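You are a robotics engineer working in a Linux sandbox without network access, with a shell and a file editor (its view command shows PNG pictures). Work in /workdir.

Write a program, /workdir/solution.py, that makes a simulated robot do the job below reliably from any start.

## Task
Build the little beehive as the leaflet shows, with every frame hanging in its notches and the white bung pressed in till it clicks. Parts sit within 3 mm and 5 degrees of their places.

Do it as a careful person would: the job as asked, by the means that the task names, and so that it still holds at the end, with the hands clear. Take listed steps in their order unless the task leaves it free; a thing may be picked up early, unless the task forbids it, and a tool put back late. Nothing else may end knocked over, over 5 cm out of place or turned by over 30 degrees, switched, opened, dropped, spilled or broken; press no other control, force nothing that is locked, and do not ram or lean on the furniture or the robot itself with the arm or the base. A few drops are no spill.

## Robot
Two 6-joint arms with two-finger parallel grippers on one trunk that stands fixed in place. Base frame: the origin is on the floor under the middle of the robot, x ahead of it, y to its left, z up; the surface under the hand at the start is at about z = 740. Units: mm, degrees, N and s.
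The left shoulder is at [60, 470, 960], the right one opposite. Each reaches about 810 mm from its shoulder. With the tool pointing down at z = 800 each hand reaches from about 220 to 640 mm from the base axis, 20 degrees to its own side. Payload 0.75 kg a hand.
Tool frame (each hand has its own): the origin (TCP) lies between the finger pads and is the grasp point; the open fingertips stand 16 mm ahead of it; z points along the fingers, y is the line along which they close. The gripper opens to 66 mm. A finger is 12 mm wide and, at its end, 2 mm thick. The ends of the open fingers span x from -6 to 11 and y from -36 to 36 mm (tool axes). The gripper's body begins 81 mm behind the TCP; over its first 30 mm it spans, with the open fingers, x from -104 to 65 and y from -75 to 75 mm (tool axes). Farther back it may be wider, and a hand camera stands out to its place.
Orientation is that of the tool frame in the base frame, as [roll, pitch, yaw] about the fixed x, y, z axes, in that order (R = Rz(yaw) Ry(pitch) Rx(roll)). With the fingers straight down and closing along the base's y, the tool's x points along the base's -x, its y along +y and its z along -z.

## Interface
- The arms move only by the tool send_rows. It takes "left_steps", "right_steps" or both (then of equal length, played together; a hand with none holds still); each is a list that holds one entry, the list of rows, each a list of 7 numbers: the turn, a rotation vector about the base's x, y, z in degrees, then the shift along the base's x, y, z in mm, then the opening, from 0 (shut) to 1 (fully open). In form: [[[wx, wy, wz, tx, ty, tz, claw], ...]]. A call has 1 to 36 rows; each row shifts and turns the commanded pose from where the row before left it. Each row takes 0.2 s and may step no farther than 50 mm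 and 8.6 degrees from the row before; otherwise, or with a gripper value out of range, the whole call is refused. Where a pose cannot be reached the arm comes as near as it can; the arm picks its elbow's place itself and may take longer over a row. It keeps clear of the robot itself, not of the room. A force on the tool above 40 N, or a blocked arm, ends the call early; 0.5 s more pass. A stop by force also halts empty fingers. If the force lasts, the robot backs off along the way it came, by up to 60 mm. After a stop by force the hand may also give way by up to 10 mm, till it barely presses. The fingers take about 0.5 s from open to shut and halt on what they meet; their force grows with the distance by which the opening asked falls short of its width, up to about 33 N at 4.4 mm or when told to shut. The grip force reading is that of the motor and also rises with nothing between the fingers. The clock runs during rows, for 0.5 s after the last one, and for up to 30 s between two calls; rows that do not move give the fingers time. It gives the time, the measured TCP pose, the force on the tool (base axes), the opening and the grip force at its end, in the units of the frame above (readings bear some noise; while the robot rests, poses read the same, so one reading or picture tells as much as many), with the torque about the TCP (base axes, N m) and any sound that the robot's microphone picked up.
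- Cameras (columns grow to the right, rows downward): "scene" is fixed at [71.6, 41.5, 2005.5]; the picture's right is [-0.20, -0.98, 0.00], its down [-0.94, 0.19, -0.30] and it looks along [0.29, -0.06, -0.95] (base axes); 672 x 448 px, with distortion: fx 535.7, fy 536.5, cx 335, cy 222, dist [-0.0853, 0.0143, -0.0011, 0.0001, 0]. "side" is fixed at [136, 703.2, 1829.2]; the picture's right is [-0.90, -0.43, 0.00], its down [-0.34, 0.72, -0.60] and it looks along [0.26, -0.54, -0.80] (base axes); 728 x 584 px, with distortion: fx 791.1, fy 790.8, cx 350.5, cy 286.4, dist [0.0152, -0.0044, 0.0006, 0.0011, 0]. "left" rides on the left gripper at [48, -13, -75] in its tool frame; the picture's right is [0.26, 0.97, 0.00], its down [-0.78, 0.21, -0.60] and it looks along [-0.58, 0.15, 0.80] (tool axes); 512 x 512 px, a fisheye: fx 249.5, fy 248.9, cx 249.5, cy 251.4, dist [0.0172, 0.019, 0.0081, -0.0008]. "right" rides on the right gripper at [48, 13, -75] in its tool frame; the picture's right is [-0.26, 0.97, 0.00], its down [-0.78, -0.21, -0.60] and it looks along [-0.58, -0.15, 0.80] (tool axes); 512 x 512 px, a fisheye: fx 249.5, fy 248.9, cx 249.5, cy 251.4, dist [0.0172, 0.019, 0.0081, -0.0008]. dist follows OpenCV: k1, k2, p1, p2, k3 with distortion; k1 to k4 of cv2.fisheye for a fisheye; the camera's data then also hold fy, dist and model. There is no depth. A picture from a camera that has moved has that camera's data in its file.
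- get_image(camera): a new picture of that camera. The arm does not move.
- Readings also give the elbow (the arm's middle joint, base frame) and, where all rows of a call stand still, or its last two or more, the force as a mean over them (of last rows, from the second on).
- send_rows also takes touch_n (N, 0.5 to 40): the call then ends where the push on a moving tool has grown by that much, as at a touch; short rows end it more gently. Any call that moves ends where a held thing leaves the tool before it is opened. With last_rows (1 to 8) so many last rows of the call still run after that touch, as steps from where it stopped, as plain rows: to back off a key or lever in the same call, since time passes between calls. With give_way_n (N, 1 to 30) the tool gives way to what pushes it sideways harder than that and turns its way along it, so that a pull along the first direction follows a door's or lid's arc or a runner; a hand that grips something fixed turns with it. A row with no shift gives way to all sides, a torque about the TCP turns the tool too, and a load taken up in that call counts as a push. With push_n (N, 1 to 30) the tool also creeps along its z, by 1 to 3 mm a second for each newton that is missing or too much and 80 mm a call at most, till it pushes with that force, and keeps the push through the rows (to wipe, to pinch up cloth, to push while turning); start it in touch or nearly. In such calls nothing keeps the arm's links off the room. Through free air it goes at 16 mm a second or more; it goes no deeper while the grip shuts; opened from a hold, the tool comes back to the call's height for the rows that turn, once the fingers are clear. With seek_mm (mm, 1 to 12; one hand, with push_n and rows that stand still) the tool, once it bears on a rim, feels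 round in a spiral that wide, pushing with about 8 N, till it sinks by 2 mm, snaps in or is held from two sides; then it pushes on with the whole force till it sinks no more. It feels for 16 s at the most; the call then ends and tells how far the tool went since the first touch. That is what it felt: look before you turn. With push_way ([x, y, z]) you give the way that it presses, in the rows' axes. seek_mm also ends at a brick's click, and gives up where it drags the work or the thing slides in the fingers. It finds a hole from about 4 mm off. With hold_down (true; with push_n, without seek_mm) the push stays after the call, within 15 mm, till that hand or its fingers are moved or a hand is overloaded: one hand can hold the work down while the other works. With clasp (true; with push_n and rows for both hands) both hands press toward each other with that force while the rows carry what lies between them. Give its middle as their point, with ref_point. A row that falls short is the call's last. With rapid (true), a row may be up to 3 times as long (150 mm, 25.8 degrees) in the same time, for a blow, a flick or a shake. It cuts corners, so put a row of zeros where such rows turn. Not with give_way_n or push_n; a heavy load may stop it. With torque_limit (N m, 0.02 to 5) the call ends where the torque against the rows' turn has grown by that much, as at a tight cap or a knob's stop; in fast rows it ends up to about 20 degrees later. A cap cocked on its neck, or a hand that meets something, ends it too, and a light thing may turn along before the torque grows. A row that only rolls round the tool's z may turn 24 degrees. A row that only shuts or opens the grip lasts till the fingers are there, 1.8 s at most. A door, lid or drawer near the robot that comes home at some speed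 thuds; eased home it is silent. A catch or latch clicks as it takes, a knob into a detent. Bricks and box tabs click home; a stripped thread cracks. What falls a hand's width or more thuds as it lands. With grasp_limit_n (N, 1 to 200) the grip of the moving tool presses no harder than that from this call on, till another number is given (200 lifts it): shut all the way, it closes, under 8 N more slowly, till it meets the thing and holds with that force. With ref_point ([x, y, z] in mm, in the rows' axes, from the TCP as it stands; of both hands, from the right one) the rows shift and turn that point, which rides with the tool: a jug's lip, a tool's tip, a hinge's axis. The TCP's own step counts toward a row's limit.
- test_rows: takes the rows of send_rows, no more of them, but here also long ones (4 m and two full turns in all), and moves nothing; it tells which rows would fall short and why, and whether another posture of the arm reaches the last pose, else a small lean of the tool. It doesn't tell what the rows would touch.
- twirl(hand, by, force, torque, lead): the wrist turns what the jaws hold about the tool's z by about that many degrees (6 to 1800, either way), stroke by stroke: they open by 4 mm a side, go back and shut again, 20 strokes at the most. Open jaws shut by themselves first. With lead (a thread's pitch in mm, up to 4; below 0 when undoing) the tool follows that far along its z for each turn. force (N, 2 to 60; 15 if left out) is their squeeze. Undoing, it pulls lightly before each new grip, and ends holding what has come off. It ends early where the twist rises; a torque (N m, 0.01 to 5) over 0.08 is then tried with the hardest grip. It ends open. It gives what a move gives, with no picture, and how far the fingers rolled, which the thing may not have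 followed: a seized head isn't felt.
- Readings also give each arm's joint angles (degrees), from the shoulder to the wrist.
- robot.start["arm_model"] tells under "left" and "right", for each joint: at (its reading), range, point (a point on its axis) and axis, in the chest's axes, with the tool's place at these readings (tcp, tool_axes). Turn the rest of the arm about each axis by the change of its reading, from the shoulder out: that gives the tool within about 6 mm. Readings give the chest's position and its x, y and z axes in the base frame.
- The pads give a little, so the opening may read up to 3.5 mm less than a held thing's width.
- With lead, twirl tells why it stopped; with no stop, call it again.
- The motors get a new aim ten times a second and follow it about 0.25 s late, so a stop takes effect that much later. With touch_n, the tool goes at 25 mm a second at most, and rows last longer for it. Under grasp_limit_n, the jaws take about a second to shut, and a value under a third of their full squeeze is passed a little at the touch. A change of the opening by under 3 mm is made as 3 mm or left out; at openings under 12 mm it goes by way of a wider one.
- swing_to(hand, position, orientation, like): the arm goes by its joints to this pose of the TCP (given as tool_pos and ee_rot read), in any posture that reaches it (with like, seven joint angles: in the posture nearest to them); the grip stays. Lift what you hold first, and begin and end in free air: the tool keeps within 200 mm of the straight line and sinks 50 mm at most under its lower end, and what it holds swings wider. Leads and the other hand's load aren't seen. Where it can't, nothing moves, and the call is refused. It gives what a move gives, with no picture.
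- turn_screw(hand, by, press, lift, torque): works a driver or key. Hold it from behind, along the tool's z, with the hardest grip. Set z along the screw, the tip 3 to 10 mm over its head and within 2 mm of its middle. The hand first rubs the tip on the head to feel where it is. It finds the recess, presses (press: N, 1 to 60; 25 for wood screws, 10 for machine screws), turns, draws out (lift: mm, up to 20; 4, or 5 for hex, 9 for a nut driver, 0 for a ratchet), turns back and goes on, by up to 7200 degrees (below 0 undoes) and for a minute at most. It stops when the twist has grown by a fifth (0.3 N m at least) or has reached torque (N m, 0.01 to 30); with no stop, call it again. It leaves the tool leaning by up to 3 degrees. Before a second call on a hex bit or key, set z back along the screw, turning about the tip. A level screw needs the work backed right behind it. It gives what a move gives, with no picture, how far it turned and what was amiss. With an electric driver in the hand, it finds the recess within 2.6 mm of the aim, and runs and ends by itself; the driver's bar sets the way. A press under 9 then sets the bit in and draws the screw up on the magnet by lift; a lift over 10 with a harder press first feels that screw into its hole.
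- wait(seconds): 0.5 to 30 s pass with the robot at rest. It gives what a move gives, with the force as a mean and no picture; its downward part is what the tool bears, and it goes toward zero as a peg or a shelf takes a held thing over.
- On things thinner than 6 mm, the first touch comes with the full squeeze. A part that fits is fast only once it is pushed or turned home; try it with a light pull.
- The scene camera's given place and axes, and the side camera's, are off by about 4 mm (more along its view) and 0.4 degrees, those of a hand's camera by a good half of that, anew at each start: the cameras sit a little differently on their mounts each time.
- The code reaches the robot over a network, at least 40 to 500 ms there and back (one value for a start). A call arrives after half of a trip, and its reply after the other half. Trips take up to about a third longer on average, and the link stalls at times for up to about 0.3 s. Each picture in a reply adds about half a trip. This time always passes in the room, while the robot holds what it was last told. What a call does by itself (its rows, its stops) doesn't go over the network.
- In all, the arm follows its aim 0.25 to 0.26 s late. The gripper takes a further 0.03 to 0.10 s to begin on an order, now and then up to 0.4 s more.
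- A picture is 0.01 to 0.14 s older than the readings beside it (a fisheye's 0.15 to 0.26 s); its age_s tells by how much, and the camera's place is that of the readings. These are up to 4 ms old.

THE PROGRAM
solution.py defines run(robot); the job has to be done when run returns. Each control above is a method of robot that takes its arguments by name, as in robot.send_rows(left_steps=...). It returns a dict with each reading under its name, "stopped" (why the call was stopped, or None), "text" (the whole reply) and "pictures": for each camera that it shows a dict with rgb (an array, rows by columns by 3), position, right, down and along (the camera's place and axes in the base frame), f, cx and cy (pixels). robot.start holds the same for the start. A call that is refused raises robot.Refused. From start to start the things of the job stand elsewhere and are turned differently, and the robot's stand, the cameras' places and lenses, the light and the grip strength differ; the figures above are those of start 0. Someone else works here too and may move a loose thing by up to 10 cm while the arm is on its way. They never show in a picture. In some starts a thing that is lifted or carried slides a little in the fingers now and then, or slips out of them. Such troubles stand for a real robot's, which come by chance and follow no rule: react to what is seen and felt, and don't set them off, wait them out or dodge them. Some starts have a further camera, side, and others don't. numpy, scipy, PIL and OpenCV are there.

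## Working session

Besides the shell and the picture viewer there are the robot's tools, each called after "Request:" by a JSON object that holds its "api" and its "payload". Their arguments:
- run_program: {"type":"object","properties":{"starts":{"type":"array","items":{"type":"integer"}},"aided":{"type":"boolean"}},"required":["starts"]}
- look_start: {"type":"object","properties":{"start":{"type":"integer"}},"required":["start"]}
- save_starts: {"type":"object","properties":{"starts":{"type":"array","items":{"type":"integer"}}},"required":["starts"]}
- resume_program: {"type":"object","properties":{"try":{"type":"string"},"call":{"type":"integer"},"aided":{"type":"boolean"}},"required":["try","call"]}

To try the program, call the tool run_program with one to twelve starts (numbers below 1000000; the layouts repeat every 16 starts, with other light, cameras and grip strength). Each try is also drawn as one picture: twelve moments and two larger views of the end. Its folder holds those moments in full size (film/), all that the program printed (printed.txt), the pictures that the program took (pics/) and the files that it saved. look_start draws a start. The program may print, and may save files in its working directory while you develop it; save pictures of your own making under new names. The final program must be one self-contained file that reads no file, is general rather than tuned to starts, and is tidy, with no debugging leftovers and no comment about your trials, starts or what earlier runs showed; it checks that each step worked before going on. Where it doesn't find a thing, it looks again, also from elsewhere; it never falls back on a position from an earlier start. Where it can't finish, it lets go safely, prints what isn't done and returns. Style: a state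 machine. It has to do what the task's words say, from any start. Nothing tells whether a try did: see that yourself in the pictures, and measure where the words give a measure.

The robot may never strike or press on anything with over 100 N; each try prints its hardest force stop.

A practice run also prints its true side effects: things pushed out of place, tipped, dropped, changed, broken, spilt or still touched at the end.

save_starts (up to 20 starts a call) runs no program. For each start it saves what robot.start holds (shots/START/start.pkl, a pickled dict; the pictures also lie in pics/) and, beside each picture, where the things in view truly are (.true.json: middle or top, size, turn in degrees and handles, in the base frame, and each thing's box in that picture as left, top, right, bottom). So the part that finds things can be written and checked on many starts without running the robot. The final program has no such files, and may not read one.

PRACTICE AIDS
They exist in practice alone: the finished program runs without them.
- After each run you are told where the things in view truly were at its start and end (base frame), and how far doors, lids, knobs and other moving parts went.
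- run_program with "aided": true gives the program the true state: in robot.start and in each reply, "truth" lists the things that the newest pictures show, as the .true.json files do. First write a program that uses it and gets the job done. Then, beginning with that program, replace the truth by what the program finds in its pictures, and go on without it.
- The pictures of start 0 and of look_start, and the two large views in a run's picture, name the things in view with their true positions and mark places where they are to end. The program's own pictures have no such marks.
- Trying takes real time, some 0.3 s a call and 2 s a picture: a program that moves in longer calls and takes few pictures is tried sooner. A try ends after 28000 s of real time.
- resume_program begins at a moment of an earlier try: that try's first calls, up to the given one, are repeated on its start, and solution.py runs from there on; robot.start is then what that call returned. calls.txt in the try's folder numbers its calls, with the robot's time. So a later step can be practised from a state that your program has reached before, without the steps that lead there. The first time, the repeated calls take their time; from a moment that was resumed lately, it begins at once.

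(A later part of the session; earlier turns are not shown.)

```bash
cd /workdir && cat src/k_job.py
```

```text
# ---------------------------------------------------------------------------------------------------- the job

class Job(Hands):
    """The state machine. Each state is a method that returns the next one."""
    PATIENCE = 12

    def __init__(self, robot):
        super().__init__(robot)
        self.fitted, self.failures, self.setbacks = {}, collections.Counter(), 0
        self.resume, self.carries, self.presses = self.survey, 0, 0
        self.routes = self.part = self.way = self.seat = self.base = self.home = self.eyes = None

    def run(self):
        state = self.survey
        while state:
            dev_state(self, state)  # DEV
            try:
                state = state()
            except (Setback, self.robot.Refused) as trouble:
                print('Setback:', trouble)
                dev_trouble(self, trouble)  # DEV
                self.setbacks += self.PATIENCE // 2 if isinstance(trouble, Lost) else 1
                state = self.recover if self.setbacks < 2 * self.PATIENCE else None
        missing = [seat.kind for seat in LEAFLET if seat not in self.fitted]
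        print('Not fitted: ' + ', '.join(missing) if missing else 'The hive is built.')

    # ------------------------------------------------------------------------------------------------ deciding

    def survey(self):
        """Finds everything from above."""
        for arm in self.arms:
            if not arm.camera.checked:
                picture = Picture(self.robot.start['pictures'][arm.side], arm.camera)
                arm.camera.checked = Sighting(picture, [arm.tool]).match_fingers(self.rng)
            arm.swing(arm.parked)
        for name in self.fixed_cameras:
            picture = self.picture(name)
            if name == 'scene':
                self.table = table_outline(picture)
            self.find(picture, [root for root in self.roots() if not root.found])
        return self.calibrate

    def calibrate(self):
        """Learns from near views how far the arms are from their readings, and confirms each thing."""
        unsure = [root for root in self.roots() if root.kind != 'leaflet']
        for arm in self.arms:
            marks, views = [root for root in self.roots() if root.found and root.kind not in ('leaflet', 'bung')], 0
            for mark in sorted(marks, key=lambda root: (root is not self.hive) * apart(root.pose, arm.shoulder.pose)[0]):
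                if views < 2:
                    self.inspect(arm, mark)
                    views += arm.calibrated
                    unsure = [root for root in unsure if not views or root.shown < 60 or self.agreement(root) < 0.65]
            if not arm.calibrated:
                raise Lost(f"the {arm.side} hand's camera doesn't recognise the kit")
            self.review()
        for root in sorted(unsure, key=lambda root: (not root.found, root.pose[1, 3])):
            if root.shown < 60 or self.agreement(root) < 0.65:
                self.locate(root)
        return self.choose

    def review(self):
        """Finds again whatever is no longer where it was."""
        while self.doubtful:
            self.locate(self.doubtful[-1])
            self.doubtful.pop()
        picture = self.picture('scene')
        for root in self.roots():
            root.loosen(0.5 * ON_TABLE)
        self.match(picture)
        dev_match(self, picture)  # DEV
        gone = [root for root in self.roots() if root.shown and self.agreement(root) < 0.3 and root.kind != 'leaflet']
        if gone:
            self.find(picture, gone, 130)

    def steps_ahead(self):
        """The open seats in the leaflet's order, each with the handiest part that is left for it."""
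        steps, taken = [], []
        for seat in LEAFLET[len(self.fitted):]:
            parts = [body for body in self.bodies if body.kind == seat.kind and body not in (*self.fitted.values(), *taken)]
            taken.append(min(parts, key=lambda part: (part.root is not self.hive, part.local[1, 3], -part.local[0, 3])
                             if part.kind == 'side wall' else (part.root is not self.hive, -part.local[0, 3])))
            steps.append(Step(self.arms, seat, taken[-1], self.obstacles(self.hive, *taken), self.failures))
        return steps

    def table_map(self, *without):
        return TableMap(placed(self.besides(*without)), self.table)

    def choose(self):
        """Plans where the hive must stand for each part, and picks what to do first."""
        self.resume = self.choose
        if len(self.fitted) == len(LEAFLET) or self.setbacks >= self.PATIENCE:
            return self.finish
        self.review()
        steps, stand = self.steps_ahead(), stand_of(self.hive.pose)
        self.part = steps[0].part
        if steps[0].too_far:
            return self.draw_near
        total, self.routes = HiveRoutes(self.table_map(self.hive), stand).plan(steps)
        small = [root for root in self.roots() if root.kind in ('feeder', 'bung')]
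        if small and total > 6:
            cheaper, routes = HiveRoutes(self.table_map(self.hive, *small), stand).plan(steps)
            if cheaper + 5 < total:
                self.routes = routes
                for self.part in small:
                    if len(routes[0]) > 1 and TableMap(placed([self.part]), WHOLE_AREA).room(routes[0], HiveRoutes.HALF).min() < 6:
                        return self.set_aside
        dev_plan(self, total, steps)  # DEV
        if len(self.routes[0]) > 1:
            return self.slide_hive
        self.part, self.seat, self.base, self.way = steps[0].part, steps[0].seat, self.hive, steps[0].best(self.hive.pose)[1]
        if self.way is None:
            raise Lost(f'no hand can bring the {self.part.kind} to its place')
        return self.take

    # ------------------------------------------------------------------------------------------------ making room

    def slide_hive(self):
        self.setbacks += 0.5
        route = self.routes[0]
        route[1:-1] = (route[:-2] + 2 * route[1:-1] + route[2:]) / 4
        self.slide(self.hive, grips_of('floor'), np.array([hive_at(stand) for stand in route]))
        return self.choose

    def draw_near(self):
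        """Hooks a part that is too far away to be lifted, and draws it toward the arm."""
        part = self.part
        if part.parent:
            raise Lost(f'no hand reaches the {part.kind}')
        self.setbacks += 0.5
        toward = unit((self.nearest_arm(part.pose[:3, 3]).shoulder.pose - part.pose)[:2, 3])
        path = np.array([at(*distance * toward) @ part.pose for distance in range(0, 111, 10)])
        room = self.table_map(part).room(np.c_[path[:, :2, 3], np.full(len(path), yaw_of(part.pose))], part.shape.bounds[1, :2])
        self.slide(part, hooks_of(part.kind), path[:max(np.r_[room < min(room[0], 8), True].argmax(), 3)])
        return self.choose

    def set_aside(self):
        """Picks a handy spot, off all the hive's routes, for a small part that is in their way."""
        part, obstacles = self.part, self.obstacles(self.part)
        swept = [(self.hive.shape, hive_at(stand)) for stand in np.vstack(self.routes)]
        spots = np.array(list(itertools.product(range(230, 760, 15), range(-600, 500, 15), range(0, 360, 30))), float)
        room = TableMap(placed(self.besides(part)) + swept, self.table).room(spots, part.shape.bounds[1, :2])
        roomiest = np.argsort(self.rng.random(len(room)) * 5 - np.minimum(room, 45))[:1500]
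        places, room = np.array([at(x, y, TABLE_Z, yaw) for x, y, yaw in spots[roomiest]]), room[roomiest]
        options = []
        for arm in self.arms:
            efforts = {grip: effort(arm.posture(places @ grip.tool)) for grip in grips_of(part.kind)}
            unhandy = 2 * np.minimum(list(efforts.values()), 2).mean(0) + (30 / np.clip(room, 1, 60)) ** 2
            for grip, (cost, _) in picks_of(arm, part, obstacles).items():
                costs = grip.cost + cost + self.failures[arm, grip] + efforts[grip] + unhandy
                options += [Way(arm, grip, 0, places[i], 0, costs[i]) for i in np.argsort(costs)[:30] if costs[i] < 30]
        for self.way in sorted(options, key=lambda way: way.cost):
            if self.way.grip.room(self.way.place, obstacles, 16) > 5:
                self.seat, self.base = Seat(part.kind, self.way.place, [0], [in_air(20, 3)]), None
                return self.take
        raise Lost(f'there is no room to set the {part.kind} aside')

    # ------------------------------------------------------------------------------------------------ fitting a part

    def take(self):
        arm, grip, part = self.way.arm, self.way.grip, self.part
        self.failures[arm, grip] += 1
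        self.reach_for(arm, part, grip, self.way.lean)
        self.shut_on(arm, part, grip)
        if part.parent is not self.hive:
            self.home = part.parent, flat(part.local, part.local[2, 3])
        part.root.loosen(ON_TABLE)
        skew = inverse(arm.tool.pose @ PAD) @ part.pose @ turned(x=self.way.lean) @ grip.tool @ PAD
        squared = pose(skew[:3, 3] * (1, 0, 1), turn_of(skew) * (0, 1, 0))
        part.put(arm.tool, PAD @ squared @ inverse(grip.tool @ PAD), (0.05,) * 6)
        part.loosen((0, 0.3, 0, 0.5, 0, 0.5), grip.tool @ PAD)
        arm.load, arm.clicks, self.resume, self.carries, self.presses = part, 0, self.carry, 0, 0
        self.watch([arm], part, 2)
        arm.guide(part.local, part.pose @ at(z=22))
        return self.carry

    def holds(self):
        return self.way.arm.width > max(self.way.grip.width - 5, 0.5)

    def is_push_fit(self):
        return self.part.kind == 'bung' and self.base is self.hive

    def base_pose(self):
        """The pose of what the seat belongs to, shifted by the play of the parts that guide into it."""
        guides = [(part.local @ inverse(seat.poses[0]), seat) for seat, part in self.fitted.items() if seat.kind == self.seat.guide]
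        if not guides:
            return self.base.pose if self.base else np.eye(4)
        spots = np.array([self.seat.poses[0][:3, 3] + (0, seat.poses[0][1, 3], 0) for _, seat in guides])
        shifts = np.array([apply(T, spot) for (T, _), spot in zip(guides, spots)]) - spots
        yaw = -np.degrees(shifts[:, 0] @ spots[:, 1] / (spots[:, 1] @ spots[:, 1] + 1e-9))
        return self.base.pose @ at(*(spots + shifts).mean(0)[:2], 0, yaw) @ at(*-spots.mean(0)[:2])

    def stations(self):
        """The way down for the part as it now lies in the hand, as far as the gripper has room."""
        arm, part, seat = self.way.arm, self.part, self.seat
        grip, base = Grip(inverse(part.local), self.way.grip.width), self.base_pose()
        slides = np.linspace(self.way.slide, max(seat.slide, self.way.slide), 5)
        slide = next((z for z in slides if grip.room(base @ at(z=z) @ self.way.place, self.obstacles(part), 4) > 0), slides[-1])
        if self.is_push_fit():
            slide = 4.5
        return min((seat.stations(self.way.place, slide, side) for side in (1, -1)),
                   key=lambda stations: max(strain(arm.posture(base @ T @ grip.tool)) for _, T in stations))

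    def carry(self):
        """Brings the part over its place, and the other hand's camera beside it."""
        arm, part = self.way.arm, self.part
        if not self.holds():
            raise Setback(f'the {part.kind} has slipped out')
        self.carries += 1
        if self.carries > 2 and self.base is self.hive:
            return self.put_back
        self.watch([arm], part, 2)
        tools = [self.base_pose() @ T @ inverse(part.local) for _, T in self.stations()]
        self.travel(arm, arm.within_reach(at(z=10) @ tools[0]))
        height, nearest = WATCHING.get(part.kind, (POST_TOP, 150)) if self.base is self.hive else (50, 180)
        spot = np.r_[(self.base_pose() @ self.way.place)[:2, 3], TABLE_Z + height]
        side = -self.hive.pose[:2, 0] if part.kind == 'gate' else (self.carries > 1) * self.rng.normal(size=2)
        self.eyes = self.post_watcher(arm, spot, tools, side, nearest)
        arm.tool.loosen(2 * arm.WOBBLE)
        self.hive.loosen(ON_TABLE)
        self.watch(self.eyes, part, 3)
        return self.insert

    def insert(self):
        """Lowers the part from station to station; where it snags, it is lifted and lowered anew."""
        for attempt in range(4):
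            nudge = at(*self.rng.uniform(-0.8, 0.8, 2) * (attempt + self.carries > 2))
            if all(self.steer(self.eyes, lambda: self.base_pose() @ nudge @ T, station) for station, T in self.stations()):
                if self.is_push_fit():
                    self.way.arm.push(self.part.local, self.base_pose() @ self.way.place)
                return self.release
        raise Setback(f'the {self.part.kind} does not go in')

    def put_back(self):
        """Heads for where the part came from, so that it can be taken anew."""
        self.base, place = self.home
        depth = self.base.shape.bounds[1, 2] - apply(place, self.part.shape.bounds[0])[2] if self.base else 0
        self.seat = Seat(self.part.kind, place, [0], [in_air(depth + 16, 2), in_air(depth + 5, 0.8)])
        self.way = self.way._replace(place=place, slide=1)
        return self.carry

    def release(self):
        self.way.arm.load, self.resume = None, self.check
        self.part.hand_to(self.base)
        place = inverse(self.base.pose) @ self.base_pose() @ self.way.place if self.base else self.way.place
        try:
            self.let_go(self.way.arm)
        finally:
            self.part.put(self.base, place, play_of(self.part) if self.base else 2 * ON_TABLE)
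        return self.check

    def press(self):
        """Presses the bung home and flat with the shut fingertips."""
        arm, bung = self.way.arm, self.part
        self.presses += 1
        self.post(arm, arm.within_reach(at(z=HOVER) @ self.hive.pose @ self.way.place @ self.way.grip.tool))
        self.look([arm])
        top = pose(apply(bung.pose, (0, 0, bung.shape.bounds[1, 2])))
        tips = inverse(arm.tool.pose) @ pose(apply(arm.tool.pose, FINGERTIP + (4, 0, 0)))
        arm.open_to(0)
        arm.guide(tips, at(z=12) @ top)
        arm.guide(tips, at(z=3) @ top)
        arm.push(tips, at(z=-2) @ top, least=23)
        arm.relax()
        arm.rise(45)
        bung.loosen((1, 1, 3, 2, 2, 0))
        return self.check

    def check(self):
        """Looks whether the part sits in its place now that the hand has left it."""
        part = self.part
        stuck = Doubt(part, 2.5 * play_of(part), [at(z=z) for z in (8, 18, 28, 38)]) if self.base else Doubt(part, 6 * ON_TABLE)
        self.hive.loosen(ON_TABLE)
        self.way.arm.open_to(FULL_OPENING)
        self.look(self.eyes, Doubt(self.hive, 4 * ON_TABLE), stuck)
        best = part.match
        for eye in self.arms:
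            if best < GOOD_MATCH:
                self.inspect(eye, part, -part.pose[:2, 1] if part.kind == 'gate' else (0, 0), [stuck])
                best = max(best, part.match)
        if best < (POOR_MATCH + GOOD_MATCH) / 2:
            return self.seek
        distance, angle = apart(part.local, self.way.place)
        dev_check(self, part)  # DEV
        if self.is_push_fit() and distance < 8 and self.presses < (1 if self.way.arm.clicks else 3):
            return self.press
        self.resume = self.choose
        if self.base is self.hive:
            if distance > 2.6 or angle > 4:
                raise Setback(f'the {part.kind} sits {distance:.1f} mm and {angle:.1f} degrees off')
            self.fitted[self.seat], self.setbacks = part, 0
            self.failures.clear()
        return self.choose

    # ------------------------------------------------------------------------------------------------ setbacks and end

    def recover(self):
        """Gets the hands into free air, and goes on from there."""
        for arm in self.arms:
            if arm.load:
                arm.open_to(0)
                if not self.holds():
                    arm.load.hand_to(None)
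                    arm.load, self.resume = None, self.follow_fall
            if arm.load:
                arm.rise(max(TABLE_Z + 160 - apply(arm.load.pose, arm.load.shape.corners)[:, 2].min(), 5))
            elif not self.is_parked(arm):
                self.let_go(arm)
            if not arm.command_known:
                arm.swing(arm.joints.reading)
            arm.joints.loosen(ARM_DRIFT / 2)
        return self.resume if self.setbacks < self.PATIENCE else self.finish

    def follow_fall(self):
        """A part that left the hand right over its stand or its seat has likely fallen into it."""
        for base, place in ((self.base, self.way.place), self.home):
            if base and norm((base.pose @ place - self.part.pose)[:2, 3]) < 20:
                self.part.put(base, place, play_of(self.part))
                self.base, self.way, self.eyes, self.resume = base, self.way._replace(place=place), [self.way.arm], self.check
                return self.check
        return self.seek

    def seek(self):
        """Searches the table for a part that has got away."""
        self.resume = self.seek
        self.part.put(None, flat(self.part.pose, TABLE_Z), 5 * ON_TABLE)
        self.locate(self.part)
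        return self.choose

    def finish(self):
        """Sets down whatever is still held, and takes the hands clear."""
        for arm in self.arms:
            if arm.load:
                points = np.vstack([apply(arm.load.pose, skin(arm.load.kind)), apply(arm.tool.pose, hand_skin(round(arm.width)))])
                arm.rise(next(z for z in itertools.count(0, -2) if clearance(points + (0, 0, z), self.obstacles(arm.tool)) < 2))
                arm.load.hand_to(None)
                self.let_go(arm)
        for arm in self.arms:
            self.park(arm)
        return None


def run(robot):
    Job(robot).run()
```

```bash
cd /workdir && cat src/j_hands.py src/c_belief.py
```

```text
# ---------------------------------------------------------------------------------------------------- handling

IN_HAND = np.array([0.8, 0.02, 0.8, 0.04, 1.6, 0.04])     # a held thing slides along the pads and swivels on them
RATTLE = (0.4, 0.4, 0, 0, 0, 0.2)
SLID = np.array([3, 3, 0, 0, 0, 3.5])


def play_of(part):
    """How far from its seat a part may settle when it is let go; what hangs, hangs plumb."""
    return np.array([1, 1, 2, 1, 0.25 if part.kind in ('frame', 'excluder') else 1, 1])


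def misfit(part, goal):
    """How far, at most, a part's corners lie beside and above where they would be at the goal."""
    rim = part.shape.corners * (1, 1, 0) * (part.kind != 'bung')
    miss = apply(part.pose, rim) - apply(goal, rim)
    return norm(miss[:, :2], axis=1).max(), miss[:, 2].max()


class Hands(Bench):
    """Taking, sliding, steering and letting go of things."""

    def widest_gap(self, grip, T, gaps, obstacles):
        return max(gaps, key=lambda gap: min(grip.room(T, obstacles, gap), 3) + gap / 20)

    def reach_for(self, arm, body, grip, lean=0):
        """Puts the open fingers round a thing."""
        def goal(height):
            return arm.within_reach(at(z=height) @ body.pose @ turned(x=lean) @ grip.tool)

        tips = inverse(grip.tool) @ pose(apply(grip.tool, FINGERTIP))
        if body is self.hive or apart(self.other(arm).tool.pose, goal(0))[0] < 330:
            self.park(self.other(arm))
        self.post(arm, goal(HOVER))
        self.confirm(arm, body)
        if not lean:
            arm.opening = min(grip.width + self.widest_gap(grip, body.pose, (8, 12, 18, 24), self.obstacles()), FULL_OPENING)
        for height in (38, 0):
            arm.guide(tips, goal(height) @ tips)
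        self.confirm(arm, body, search=False)
        if apart(arm.tool.pose @ tips, goal(0) @ tips)[0] > 1.2:
            arm.guide(tips, goal(0) @ tips)
        if apart(arm.tool.pose @ tips, goal(0) @ tips)[0] > (7 if body.root.kind == 'rack' else 4.5):
            raise Setback(f'the fingers did not get round the {body.kind}')

    def shut_on(self, arm, body, grip):
        arm.relax()
        arm.open_to(0)
        if not max(grip.width - 4.5, 0.5) < arm.width < grip.width + 3:
            raise Setback(f'the fingers missed the {body.kind}')

    def let_go(self, arm):
        """Opens as far as there is room, and rises clear."""
        arm.relax()
        here = Grip(arm.tool.pose, arm.width + 1)
        arm.open_to(here.width + self.widest_gap(here, np.eye(4), (4, 7, 10, 16), self.obstacles()))
        arm.load = None
        arm.rise(45)

    def slide(self, body, grips, path):
        """Slides a thing over the table along as much of a path as one grip allows."""
        others, options = self.obstacles(body), []
        for arm, grip in itertools.product(self.arms, grips):
            costs = effort(arm.posture(path @ grip.tool))
            count = np.r_[costs, np.inf].argmax()
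            if count > 1:
                options.append((grip.cost + costs[:count].max() + self.failures[arm, grip], count, arm, grip))
        best = np.inf, 0, None, None
        for cost, count, arm, grip in sorted(options, key=lambda option: option[0]):
            if cost < best[0] and min(grip.room(body.pose, self.obstacles(), 10),
                                      grip.room(at(z=HOVER) @ body.pose, others, FULL_OPENING) - 5) > 0.8:
                count = next((i for i in range(count) if grip.room(path[i], others, 16) < 6), count)
                cost += (count < len(path)) * 3 * len(path) / max(count - 1, 1e-9)
                best = min(best, (cost, count, arm, grip), key=lambda option: option[0])
        _, count, arm, grip = best
        if count < 2:
            raise Setback(f'no hand can slide the {body.kind}')
        self.failures[arm, grip] += 1
        self.reach_for(arm, body, grip)
        if grip.shut:
            self.shut_on(arm, body, grip)
        else:
            arm.open_to(grip.width + 5)
        pivot, lag = at(*(grip.tool @ PAD)[:3, 3]), np.eye(4)
        doubt = Doubt(body, SLID, [turned(z=angle) for angle in (-7, 7, -14, 14)], pivot)
        stretches, urge = np.array_split(path[1:count], (count + 3) // 5), np.zeros(6)
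        for stretch in stretches + [path[count - 1:count]] * 2:
            postures = arm.line(*(stretch @ lag @ grip.tool), spacing=12)
            body.hand_to(arm.tool)
            try:
                arm.follow(postures, urge)
            finally:
                body.put(None, flat(body.pose, TABLE_Z), 2 * ON_TABLE)
                body.loosen(SLID, pivot)
            self.look([arm], doubt)
            skew = inverse(body.pose @ pivot) @ arm.tool.pose @ inverse(grip.tool) @ pivot
            twist, slip = yaw_of(skew), norm(skew[:2, 3])
            lag, urge = pivot @ turned(z=twist) @ inverse(pivot), 0.9 * (urge + postures[-1] - arm.joints.reading)
            distance, angle = apart(body.pose, path[count - 1])
            dev_slide(self, arm, body, grip, stretch[-1])  # DEV
            if distance < 6 and angle < 3:
                self.failures[arm, grip] -= 1
                break
            working_loose = abs(twist) > 20 or grip.shut and (slip > 10 or arm.width > grip.width + 3)
            if working_loose or norm(arm.force) > 28 or self.agreement(body) < GOOD_MATCH - 0.1:
                break
        self.let_go(arm)
        body.loosen(SLID, pivot)
        for part in self.group(body):
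            part.loosen(RATTLE)
        arm.open_to(FULL_OPENING)
        self.look([arm], doubt)
        if not self.sees(body):
            self.doubtful.append(body)

    def post_watcher(self, arm, spot, tools, side, nearest):
        """Brings the free hand to where its camera sees a spot, clear of the working hand's poses, if it can."""
        watcher = self.other(arm)
        try:
            self.post(watcher, self.view_of(watcher, spot, self.hive, tools, side, nearest, lowest=0))
            return [watcher, arm]
        except Setback:
            if not watcher.command_known:
                raise
            self.park(watcher)
            return [arm]

    def watch(self, eyes, part, slip=1):
        """Looks where a held part is now. False if the pictures should show it and don't."""
        pad, down = inverse(part.local) @ PAD, -part.parent.pose[2, :3] * (1, 0, 1)
        guesses = [np.eye(4), pose(8 * down), pose(16 * down)] + [turned(y=angle) for angle in (-13, 13, -26, 26)]
        part.loosen(slip * IN_HAND, pad)
        self.look(eyes, Doubt(self.hive, 4 * ON_TABLE), Doubt(part, 4 * IN_HAND, guesses, pad))
        return part.match > POOR_MATCH or part.shown < 25

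    def steer(self, eyes, goal, station):
        """Brings a held part to a pose (a function of the belief) by sight. False if it snags on the way."""
        arm = eyes[-1]
        part, grasp, high = arm.load, arm.load.local, 0
        for _ in range(4):
            arm.guide(part.local, goal(), station.free, insist=high > 2, within=0.6 * station.within)
            self.hive.loosen((0.3 if station.free else 0.6) * ON_TABLE)
            if not self.watch(eyes, part, 0.5 if station.free else 1):
                return False
            aside, high = misfit(part, goal())
            dev_steer(self, arm, goal())  # DEV
            if aside < station.within and high < 2:
                return True
            if high > 3 and (misfit(part, arm.tool.pose @ grasp)[1] > 2.5 or arm.force[2] > 12):
                return False
        return aside < station.within + 1 and high < 3


# ---------------------------------------------------------------------------------------------------- kinematics

SHOULDER = {'left': (60, 470, 960), 'right': (60, -470, 960)}
UPPER_ARM, FOREARM, HAND = np.hypot(60, 300), 300.0, 199.8
ELBOW_SET = np.degrees(np.arctan2(60, 300))
JOINT_OFFSETS = ((0, 0, 0), (0, 0, 0), (60, 0, 300), (0, 0, FOREARM), (0, 0, 0), (0, 0, HAND))
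JOINT_AXES = np.eye(3)[[2, 1, 1, 2, 1, 2]]
CAMERA_MOUNT = {'left': at(47.8, -13.4, -75.5, -104.83) @ turned(x=36.63) @ turned(z=180),
                'right': at(48.1, 12.6, -75.05, -75.17) @ turned(x=36.63) @ turned(z=180)}


def links(q):
    """The poses of an arm's six links, seen from its shoulder; the last one is the tool's."""
    return list(itertools.accumulate(map(pose, JOINT_OFFSETS, JOINT_AXES * np.asarray(q)[:, None]), np.matmul))


def joints_for(T):
    """Joint angles for tool poses seen from the shoulder; the arm is straight where one is too far."""
    x, y, z = np.moveaxis(T[..., :3, 3] - HAND * T[..., :3, 2], -1, 0)
    bend = np.arccos(np.clip((x * x + y * y + z * z - UPPER_ARM ** 2 - FOREARM ** 2) / (2 * UPPER_ARM * FOREARM), -1, 1))
    slope = np.arctan2(np.hypot(x, y), z) - np.arctan2(FOREARM * np.sin(bend), UPPER_ARM + FOREARM * np.cos(bend))
    waist = np.arctan2(y, x)
    c, s = np.cos(waist)[..., None], np.sin(waist)[..., None]
    outward, across, up = c * T[..., 0, :] + s * T[..., 1, :], c * T[..., 1, :] - s * T[..., 0, :], T[..., 2, :]
    c, s = np.cos(slope + bend)[..., None], np.sin(slope + bend)[..., None]
    under, ahead = c * outward - s * up, s * outward + c * up
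    q = (waist, slope, bend, np.arctan2(across[..., 2], under[..., 2]), np.arccos(np.clip(ahead[..., 2], -1, 1)),
         np.arctan2(ahead[..., 1], -ahead[..., 0]))
    return np.degrees(np.stack(q, -1)) + (0, -ELBOW_SET, ELBOW_SET, 0, 0, 0)


def strain(q):
    """How awkward postures are: 0 if easy, 1 at the edge of what the arm can be trusted with."""
    easy = np.array([(-100, -60, 60, -130, 35, -135), (100, 60, 135, 130, 108, 135)])
    edge = np.array([(-130, -85, 28, -166, 14, -166), (130, 68, 155, 166, 122, 166)])
    bent = np.maximum((q - easy[0]) / (edge[0] - easy[0]), (q - easy[1]) / (edge[1] - easy[1])).max(-1)
    waist, upper, lower = np.radians([q[..., 0], q[..., 1] + ELBOW_SET, q[..., 1] + q[..., 2]])
    wrist = UPPER_ARM * np.exp(1j * upper) + FOREARM * np.exp(1j * lower)
    off_trunk = np.hypot(np.maximum(wrist.imag * np.cos(waist) - 55, 0), np.maximum(wrist.real + 35, 0))
    return np.maximum(np.maximum(bent, (120 - off_trunk) / 35), 0)


# ---------------------------------------------------------------------------------------------------- belief

class Belief:
    """A Kalman filter over small corrections, six numbers each, to a tree of frames."""

    def __init__(self):
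        self.frames = []
        self.covariance = np.zeros((0, 0))

    def add(self, frame):
        self.frames.append(frame)
        self.covariance = np.pad(self.covariance, (0, 6))
        return slice(len(self.covariance) - 6, len(self.covariance))

    def correct(self, change):
        for frame in self.frames:
            frame.correct(change[frame.slot])

    def save(self):
        return self.covariance.copy(), [dict(vars(frame)) for frame in self.frames]

    def restore(self, saved):
        self.covariance = saved[0].copy()
        for frame, values in zip(self.frames, saved[1]):
            frame.__dict__ = dict(values)


class Frame:
    """A frame whose pose in its parent (or in the room) is known only so well."""

    def __init__(self, belief, parent, local, spread):
        self.belief, self.slot = belief, belief.add(self)
        self.put(parent, local, spread)

    @property
    def pose(self):
        return self.parent.pose @ self.local if self.parent else self.local

    def own_motion(self):
        return adjoint(self.pose)

    def motion(self):
        """How the frame moves with each of the filter's numbers."""
        J = self.parent.motion() if self.parent else np.zeros((6, len(self.belief.covariance)))
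        J[:, self.slot] += self.own_motion()
        return J

    def correct(self, change):
        self.local = self.local @ pose(change[:3], change[3:])

    def put(self, parent, local, spread):
        """Forgets where the frame was and places it anew."""
        self.parent, self.local = parent, local
        self.belief.covariance[self.slot] = self.belief.covariance[:, self.slot] = 0
        self.loosen(spread)

    def loosen(self, spread, axes=np.eye(4)):
        """Allows that the frame has moved by about so much, along and round axes that are given in its own."""
        modes = adjoint(axes) * spread
        self.belief.covariance[self.slot, self.slot] += modes @ modes.T

    def hand_to(self, parent):
        """Lets the frame ride with another parent from where it is now."""
        T, P = self.pose, self.belief.covariance
        rows = adjoint(inverse(T)) @ (self.motion() - (parent.motion() if parent else 0))
        P[self.slot] = rows @ P
        P[:, self.slot] = P @ rows.T
        self.parent, self.local = parent, inverse(parent.pose) @ T if parent else T

    def rides_on(self, frame):
        return self is frame or self.parent is not None and self.parent.rides_on(frame)


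class Joints(Frame):
    """The end of an arm; its six numbers are what the joints' readings are off by."""

    def __init__(self, belief, shoulder):
        self.reading, self.error = np.zeros(6), np.zeros(6)
        super().__init__(belief, shoulder, np.eye(4), (1, 1, 1, 3, 3, 4))

    def read(self, q):
        self.reading, self.local = q, links(q + self.error)[-1]

    def own_motion(self):
        chain = links(self.reading + self.error)
        return np.array([adjoint(self.parent.pose @ T)[:, 3:] @ axis for T, axis in zip(chain, JOINT_AXES)]).T

    def correct(self, change):
        self.error = self.error + change
        self.read(self.reading)


class Body(Frame):
    """A thing of the kit. Of its edge samples, the last picture should have shown so many, and this part did match."""

    def __init__(self, belief, kind, parent=None, local=None, spread=(0,) * 6):
        super().__init__(belief, parent, at(z=TABLE_Z) if local is None else local, spread)
        self.kind, self.shape = kind, shape_of(kind)
        self.found, self.shown, self.match = False, 0, 0

    @property
    def root(self):
        return self.parent.root if isinstance(self.parent, Body) else self


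def shown(bodies):
    return sum(body.shown for body in bodies)


def agreement(bodies):
    """What part of the edges of some bodies the last picture confirmed."""
    return sum(body.match * body.shown for body in bodies) / max(shown(bodies), 1)


def placed(bodies, T=np.eye(4)):
    return [(body.shape, T @ body.pose) for body in bodies]
```

```bash
cd /workdir && cat src/d_sight.py src/a_base.py
```

```text
# ---------------------------------------------------------------------------------------------------- pictures

COLOUR_LOW, COLOUR_STEP, COLOUR_BINS = np.array([3.1, -0.8, -1.2]), np.array([0.15, 0.03, 0.03]), (20, 70, 64)


def tones(logs):
    """Brightness, redness and blueness of logarithmic colours."""
    return logs @ np.array([[0, 1, 0], [1, -1, -1], [0, 0, 1]], np.float32)


def colour_bin(logs):
    cell = ((tones(logs) - COLOUR_LOW) / COLOUR_STEP + 0.5).astype(int)
    return np.ravel_multi_index(np.moveaxis(cell, -1, 0), COLOUR_BINS, mode='clip')


@functools.lru_cache(None)
def likeness():
    """How well each colour bin suits each material, from 0 to 1. Anything suits the background."""
    bins = np.indices(COLOUR_BINS).reshape(3, -1).T * COLOUR_STEP + COLOUR_LOW
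    table = np.ones((BACKGROUND + 1, len(bins)), np.float32)
    for row, colours in zip(table, PALETTE.values()):
        shade, middle, lit = np.array(colours)
        ramp = np.vstack([np.linspace(*ends, 7) for ends in ((0.4 * shade, shade), (shade, middle), (middle, lit), (lit, 1.3 * lit))])
        usual = np.r_[np.geomspace(0.02, 0.3, 7), np.ones(14), np.geomspace(0.3, 0.02, 7)]
        row[:] = np.max([weight * np.exp(-0.5 * (((bins - tone) / (0.16, 0.055, 0.055)) ** 2).sum(1))
                         for weight, tone in zip(usual, tones(np.log(ramp + 25)))], 0)
    return table


@functools.lru_cache(None)
def rough_likeness():
    return likeness() ** np.float32([[0.2 / SHEEN.get(material, 1) ** 2] for material in (*MATERIALS, None)])


class Camera(Frame):
    """A camera's true place, the tint in which it shows the table, and its last tally of standing things."""
    tint, checked, shown, match = None, False, 0, 0


class Picture:
    """One picture with its lens, balanced on the table's colour, and with the robot's own dark shape masked."""

    def __init__(self, shot, camera):
        self.camera = camera
        self.focal = np.array([shot['f'], shot.get('fy', shot['f'])], float)
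        self.centre = np.array([shot['cx'], shot['cy']], float)
        self.fisheye = shot.get('model') == 'fisheye'
        self.distortion = np.array(shot.get('dist', (0,) * 5), float)
        rgb = cv2.GaussianBlur(np.float32(shot['rgb']), (0, 0), 0.6)
        self.size = np.array(rgb.shape[1::-1])
        rgb *= self.balance(rgb)
        self.logs = np.log(rgb + 25)
        soft = cv2.GaussianBlur(rgb, (0, 0), 1.0)
        dark = np.uint8((soft.max(2) < 85) & (np.ptp(soft, axis=2) < 16))
        _, label, stats, _ = cv2.connectedComponentsWithStats(cv2.morphologyEx(dark, cv2.MORPH_OPEN, np.ones((3, 3))))
        self.hidden = cv2.dilate(np.uint8((stats[:, cv2.CC_STAT_AREA] > 2000)[label] & (label > 0)), np.ones((9, 9)))

    @staticmethod
    def given_pose(shot):
        axes = np.c_[shot['right'], shot['down'], shot['along']]
        return pose(shot['position'], turn_of(axes))

    def balance(self, rgb):
        """Gains that give the commonest wood colour the table's value."""
        table = np.array(PALETTE['table'][1], np.float32)
        sample = tones(np.log(rgb[::4, ::4].reshape(-1, 3) + 1))
        sample = sample[sample[:, 0] > np.log(70)]
        if self.camera.tint is None:
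            count, red, blue = np.histogram2d(*sample[:, 1:].T, bins=50, range=((0, 0.5), (-0.65, -0.15)))
            i, j = np.unravel_index(ndimage.gaussian_filter(count, 2, mode='constant').argmax(), count.shape)
            self.camera.tint = np.array([red[i], blue[j]]) + 0.005
        wood = sample[norm(sample[:, 1:] - self.camera.tint, axis=1) < 0.04, 0]
        level = np.median(wood) if len(wood) > 100 else np.log(table[1])
        return np.float32(table / np.exp(level + np.insert(self.camera.tint, 1, 0)))

    def project(self, points):
        """Pixels of points that are given in the camera's axes."""
        k = self.distortion
        if self.fisheye:
            off = np.hypot(points[..., 0], points[..., 1]) + 1e-9
            angle = np.arctan2(off, points[..., 2])
            flat = points[..., :2] * (angle * np.polyval([*k[3::-1], 1], angle ** 2) / off)[..., None]
        else:
            x, y = np.moveaxis(np.clip(points[..., :2] / np.maximum(points[..., 2:], 1), -1.3, 1.3), -1, 0)
            r2 = x * x + y * y
            gain = 1 + r2 * (k[0] + r2 * (k[1] + r2 * k[4])) + 2 * (k[2] * y + k[3] * x)
            flat = np.stack([x * gain + k[3] * r2, y * gain + k[2] * r2], -1)
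        return flat * self.focal + self.centre

    def hide(self, corners):
        hull = cv2.convexHull(np.int32(np.rint(self.project(corners))))
        cv2.fillConvexPoly(self.hidden, hull, 1)
        cv2.polylines(self.hidden, [hull], True, 1, 4)

    def reveal_beside(self, centres, radius):
        """Ahead of a hand's own fingertips, what is dark can be the robot only toward these balls."""
        beside = np.zeros_like(self.hidden)
        cv2.circle(beside[:int(self.centre[1] - 0.3 * self.focal[1])], np.int32(self.centre), int(1.1 * self.focal[0]), 1, -1)
        for pixel, distance in zip(self.project(centres), norm(centres, axis=1)):
            cv2.circle(beside, np.int32(pixel), int(1.3 * self.focal[0] * radius / distance), 0, -1)
        self.hidden &= 1 - beside

    def rays(self, pixels):
        flat = ((np.asarray(pixels, float) - self.centre) / self.focal).reshape(-1, 1, 2)
        flat = (cv2.fisheye if self.fisheye else cv2).undistortPoints(flat, np.eye(3), self.distortion)[:, 0]
        return unit(np.c_[flat, np.ones(len(flat))])

    def shows(self, points):
        """Which of these points (camera axes) fall in the picture and beside the robot."""
        pixels = self.project(points)
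        column, row = np.clip(pixels, 0, self.size - 1).astype(int).T
        inside = ((pixels > 4) & (pixels < self.size - 5)).all(1) & (unit(points)[:, 2] > 0.35)
        return inside & (self.hidden[row, column] == 0)


# ---------------------------------------------------------------------------------------------------- edge matching

class Edges:
    """Sample points on the edges that a picture should show, and the evidence for them along their normals."""

    def __init__(self, picture, poses, body, line, points, tangents, sides):
        self.picture, self.body, self.sides = picture, body, sides
        self.pixel = picture.project(points)
        self.along = unit(picture.project(points + 0.1 * tangents) - self.pixel)
        self.normal = self.along[:, ::-1] * (-1, 1)
        slope = np.stack([((picture.project(points + 0.01 * e) - self.pixel) * self.normal).sum(1) * 100
                          for e in np.eye(3)], 1)
        self.share = np.where(sides[0] != sides[1], 1.0, 0.35)
        self.blur = np.hypot(1, 0.3 * norm(slope, axis=1))
        line = line * len(poses) + body
        crowd = np.bincount(line, self.share)[line]     # samples on one edge have that edge's fault in common
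        self.weight = self.share / (self.blur ** 2 + crowd * (1 + (slope ** 2).sum(1)) / 16)
        self.shift = np.zeros((len(body), 6 * len(poses)))      # pixels per small motion of each body
        motion = np.c_[slope, np.radians(np.cross(points, slope))]
        for i, T in enumerate(poses):
            self.shift[body == i, 6 * i:6 * i + 6] = motion[body == i] @ adjoint(T)

    @classmethod
    def of(cls, picture, bodies):
        view = placed(bodies, inverse(picture.camera.pose))
        samples = []
        for i, (shape, T) in enumerate(view):
            points, tangents = apply(T, shape.edge), shape.tangent @ T[:3, :3].T
            spacing = shape.EDGE_STEP * picture.focal[0] * norm(np.cross(points, tangents), axis=1) / (points ** 2).sum(1)
            keep = np.flatnonzero(shape.rank < spacing / (4 if picture.fisheye else 2.5))
            keep = keep[picture.shows(points[keep])]
            samples.append((np.full(len(keep), i), shape.line[keep], points[keep], tangents[keep]))
        body, line, points, tangents = map(np.concatenate, zip(*samples))
        rays = unit(points)
        aside = np.cross(rays, tangents)
        seen = (cast(rays, view)[0] > norm(points, axis=1) - 0.8) & (norm(aside, axis=1) > 0.15)
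        body, line, points, tangents, rays, aside = (v[seen] for v in (body, line, points, tangents, rays, unit(aside)))
        hits = [cast(unit(rays + side / picture.focal[0] * aside), view)[1:] for side in (-1.2, 1.2)]
        owner, material, face = np.array(hits).transpose(1, 0, 2)
        keep = ((material[0] != material[1]) | (face[0] != face[1])) & (owner == body).any(0)
        return cls(picture, [T for _, T in view], body[keep], line[keep], points[keep], tangents[keep], material[:, keep])

    def scan(self, reach, masked=True):
        """Measures, every half pixel up to reach on both sides, the contrast and how like the edge it looks."""
        steps = np.arange(-reach - 2, reach + 2.01, 0.5)
        line = self.pixel[:, None] + steps[:, None] * self.normal[:, None]
        logs = sum(cv2.remap(self.picture.logs, np.float32(line + off * self.along[:, None]), None, cv2.INTER_CUBIC,
                             borderMode=cv2.BORDER_REPLICATE) for off in (-1.3, 0, 1.3)) / 3
        change = (logs[:, 6:-2] - logs[:, 2:-6]) / 2
        self.steps = steps[4:-4]
        self.contrast = np.sqrt(change.mean(2) ** 2 + 6 * change.var(2))
        bins = colour_bin(logs)
        suits = rough_likeness()[self.sides[0][:, None], bins[:, :-8]] * rough_likeness()[self.sides[1][:, None], bins[:, 8:]]
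        self.evidence = self.contrast ** 2 / (self.contrast ** 2 + 0.045 ** 2) * (0.15 + 0.85 * suits)
        if masked:
            self.evidence *= cv2.remap(self.picture.hidden, np.float32(line[:, 4:-4]), None, cv2.INTER_NEAREST) == 0

    def search(self, rows, start, modes, rng):
        """The mix of modes (pixels per sample, unit prior) that lays these samples best on the evidence."""
        spread = np.sqrt((modes ** 2).sum(1).mean())
        if spread < 1.2:
            return np.zeros(modes.shape[1])
        every = slice(None, None, len(rows) // 500 + 1)
        rows, start, modes = rows[every], start[every], modes[every]
        evidence = self.evidence[rows] - ndimage.uniform_filter1d(self.evidence[rows], 41, 1)
        mean, scatter = np.zeros(modes.shape[1]), 1.5 * np.eye(modes.shape[1])
        for blur in np.geomspace(np.clip(spread, 2, 6), 1.5, 6):
            mixes = rng.multivariate_normal(mean, scatter, 600, check_valid='ignore')
            index = np.clip((mixes @ modes.T + start - self.steps[0]) * 2 + 0.5, 0, len(self.steps) - 1).astype(int)
            score = ndimage.gaussian_filter1d(evidence, blur, 1)[np.arange(len(rows)), index] @ self.share[rows]
            best = mixes[np.argsort(0.003 * (mixes ** 2).sum(1) - score / (self.share[rows].sum() + 10))[:25]]
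            mean, scatter = best.mean(0), 1.2 * np.cov(best.T)
        return best[0]

    def nearest(self, expected, width):
        """For each sample the offset of the likeliest contrast peak near the expected one, and its evidence."""
        c = self.contrast
        peak = (c[:, 1:-1] > c[:, :-2]) & (c[:, 1:-1] >= c[:, 2:])
        worth = peak * self.evidence[:, 1:-1]
        pull = np.exp(-0.5 * ((self.steps[1:-1] - expected[:, None]) / width[:, None]) ** 2)
        i, j = np.arange(len(c)), (worth * c[:, 1:-1] ** 0.3 * pull).argmax(1)
        before, top, after = c[i, j], c[i, j + 1], c[i, j + 2]
        return self.steps[j + 1] + 0.25 * np.clip((after - before) / (2 * top - before - after + 1e-9), -1, 1), worth[i, j]

    def fit(self, prior, motion, origin, widths):
        """Robust fit of the bodies' motions. Gives them, their information, and each body's samples and match."""
        count = len(prior) // 6
        expected = np.bincount(self.body, self.share, count)
        trusted = np.ones(count)
        unsure = np.zeros(len(self.body))
        for width in widths:
            width = np.hypot(width, 3 * unsure)
            offset, worth = self.nearest(self.shift @ (motion - origin), width)
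            offset += self.shift @ origin
            for _ in range(3):
                weight = trusted[self.body] * self.weight * worth / (1 + (2 * (offset - self.shift @ motion) / width) ** 2) ** 2
                information = self.shift.T @ (self.shift * weight[:, None])
                motion = np.linalg.solve(np.eye(len(prior)) + prior @ information, prior @ self.shift.T @ (weight * offset))
            unsure = np.sqrt((self.shift @ np.linalg.solve(np.eye(len(prior)) + prior @ information, prior) * self.shift).sum(1))
            agrees = np.minimum(2 * worth, 1) * self.share * (abs(offset - self.shift @ motion) < self.blur)
            match = np.bincount(self.body, agrees, count) / np.maximum(expected, 1)
            trusted = np.interp(match, (POOR_MATCH + 0.08, GOOD_MATCH), (0, 1)) * (expected >= 8)
        return motion, information, expected * (expected >= 8), match * (expected >= 8)


POOR_MATCH, GOOD_MATCH = 0.24, 0.45
FINGER_OUTLINE = (((-13.7, 36.6, -15), (-1.5, 32.9, 15.8)), ((-1.5, 32.9, 15.8), (8.4, 33.1, 15.7)),
                  ((7.9, 37.1, 15), (12.5, 46.8, -8)))


def root_of(covariance):
    values, vectors = np.linalg.eigh(covariance)
    return vectors * np.sqrt(np.maximum(values, 1e-10))


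def model_error(frame, camera):
    """The covariance of what small faults of a model do to its pose in a picture."""
    size = norm(np.ptp(frame.shape.bounds, axis=0)) if isinstance(frame, Body) else 340
    distance = np.r_[1.3 / size * (inverse(frame.pose) @ camera.pose)[:3, 3], 0, 0, 0]
    return np.diag(np.repeat((0.14, 27 / size), 3) ** 2) + np.outer(distance, distance)


class Sighting:
    """Brings the belief in line with one picture of some frames."""

    def __init__(self, picture, frames):
        self.picture, self.frames, self.belief = picture, frames, picture.camera.belief
        self.eye = picture.camera.motion()
        self.rows = np.vstack([adjoint(inverse(f.pose)) @ (f.motion() - self.eye) for f in frames])
        self.gain = self.belief.covariance @ self.rows.T
        self.prior = self.rows @ self.gain + linalg.block_diag(*(model_error(f, picture.camera) for f in frames))
        self.applied = np.zeros(len(self.gain))

    def adopt(self, motion, information=None):
        change = self.gain @ np.linalg.solve(self.prior, motion)
        self.belief.correct(change - self.applied)
        self.applied = change
        if information is not None:
            learnt = np.linalg.solve(np.eye(len(motion)) + information @ self.prior, information)
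            P = self.belief.covariance - self.gain @ learnt @ self.gain.T
            self.belief.covariance = (P + P.T) / 2

    def rough_motion(self, edges, rng):
        """Searches first for the camera's error, which all bodies share, then for each body's own."""
        P = self.belief.covariance
        eye = adjoint(inverse(self.picture.camera.pose)) @ self.eye
        shared = np.linalg.solve(root_of(eye @ P @ eye.T), eye @ self.gain).T
        own = self.prior - shared @ shared.T
        motion = shared @ edges.search(np.arange(len(edges.body)), np.zeros(len(edges.body)), edges.shift @ shared, rng)
        for i in np.flatnonzero(np.bincount(edges.body) > 12):
            rows, part = np.flatnonzero(edges.body == i), slice(6 * i, 6 * i + 6)
            modes = root_of(own[part, part])
            motion[part] += modes @ edges.search(rows, edges.shift[rows] @ motion, edges.shift[rows, part] @ modes, rng)
        return motion

    def match_bodies(self, rng):
        for body in self.frames:
            body.shown = body.match = 0
        edges = Edges.of(self.picture, self.frames)
        if len(edges.body) < 12:
            return
        spread = np.sqrt(np.percentile((edges.shift @ self.prior * edges.shift).sum(1), 98))
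        edges.scan(int(np.clip(3 * spread + 4, 8, 45)))
        motion = self.rough_motion(edges, rng)
        motion = edges.fit(self.prior, motion, 0 * motion, (3, 2))[0]
        self.adopt(motion)
        edges = Edges.of(self.picture, self.frames)
        if len(edges.body) < 12:
            return self.adopt(0 * motion)
        edges.scan(5)
        motion, information, *counts = edges.fit(self.prior, motion, self.rows @ self.applied, (2, 1.5, 1.5))
        self.adopt(motion, information)
        for body, shown, match in zip(self.frames, *counts):
            body.shown, body.match = shown, match

    def match_fingers(self, rng):
        """Finds how a hand's camera sits, from the outline of the fully open fingers."""
        T = inverse(self.picture.camera.local)
        lines = np.array([np.array(line)[::side] * (1, side, 1) for side in (1, -1) for line in FINGER_OUTLINE])
        points = np.linspace(lines[:, 0], lines[:, 1], 12)[2:-2].reshape(-1, 3)
        tangents = np.tile(unit(lines[:, 1] - lines[:, 0]), (8, 1))
        sides = np.repeat([[BACKGROUND], [MATERIALS.index('robot')]], len(points), 1)
        edges = Edges(self.picture, [T], np.zeros(len(points), int), np.arange(len(points)), apply(T, points), tangents @ T[:3, :3].T, sides)
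        edges.scan(25, masked=False)
        modes = root_of(self.prior)
        motion = modes @ edges.search(np.arange(len(points)), np.zeros(len(points)), edges.shift @ modes, rng)
        motion, information, _, (match,) = edges.fit(self.prior, motion, 0 * motion, (3, 2))
        if match > 0.7:
            self.adopt(motion, information / 4)
        return match > 0.7
"""Builds the little beehive with two arms, in the order of its leaflet.

Pictures are matched against box models of the kit. One Kalman filter holds where every part is and how far the
arms and cameras are from their readings. The hive is slid over the table to where an arm can reach the next seat,
each part is steered into its seat by sight, and it is checked there before the next one is taken.
Units: mm, degrees, N.
"""
import collections
import functools
import itertools

import cv2
import numpy as np
from scipy import linalg, ndimage, sparse
from scipy.sparse import csgraph
from scipy.spatial.transform import Rotation

norm = np.linalg.norm


# ---------------------------------------------------------------------------------------------------- geometry

def pose(shift=(0, 0, 0), turn=(0, 0, 0)):
    """The 4 x 4 pose with this position and this rotation vector."""
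    T = np.eye(4)
    T[:3, :3] = cv2.Rodrigues(np.radians(np.array(turn, float)))[0]
    T[:3, 3] = shift
    return T


def at(x=0, y=0, z=0, yaw=0):
    return pose((x, y, z), (0, 0, yaw))


def turned(x=0, y=0, z=0):
    return pose(turn=(x, y, z))


def inverse(T):
    back = np.eye(4)
    back[:3, :3] = T[:3, :3].T
    back[:3, 3] = -T[:3, 3] @ T[:3, :3]
    return back


def apply(T, points):
    return np.asarray(points, float) @ T[:3, :3].T + T[:3, 3]


def turn_of(T):
    return np.degrees(Rotation.from_matrix(T[:3, :3]).as_rotvec())


def yaw_of(T):
    return np.degrees(np.arctan2(T[1, 0], T[0, 0]))


def flat(T, height):
    return at(*T[:2, 3], height, yaw_of(T))


def wrap(angle):
    return (angle + 180) % 360 - 180


def unit(v):
    return v / (norm(v, axis=-1, keepdims=True) + 1e-12)


def between(A, B, part):
    """The pose that lies this part of the way from A to B."""
    step = inverse(A) @ B
    return A @ pose(part * step[:3, 3], part * turn_of(step))


def apart(A, B):
    """Distance and angle between two poses."""
    step = inverse(A) @ B
    return norm(step[:3, 3]), norm(turn_of(step))


def adjoint(T):
    """Takes a small shift and turn in the axes of T to the same motion in the outer axes."""
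    x, y, z = np.radians(T[:3, 3])
    A = np.zeros((6, 6))
    A[:3, :3] = A[3:, 3:] = T[:3, :3]
    A[:3, 3:] = np.array([[0, -z, y], [z, 0, -x], [-y, x, 0]]) @ T[:3, :3]
    return A
```

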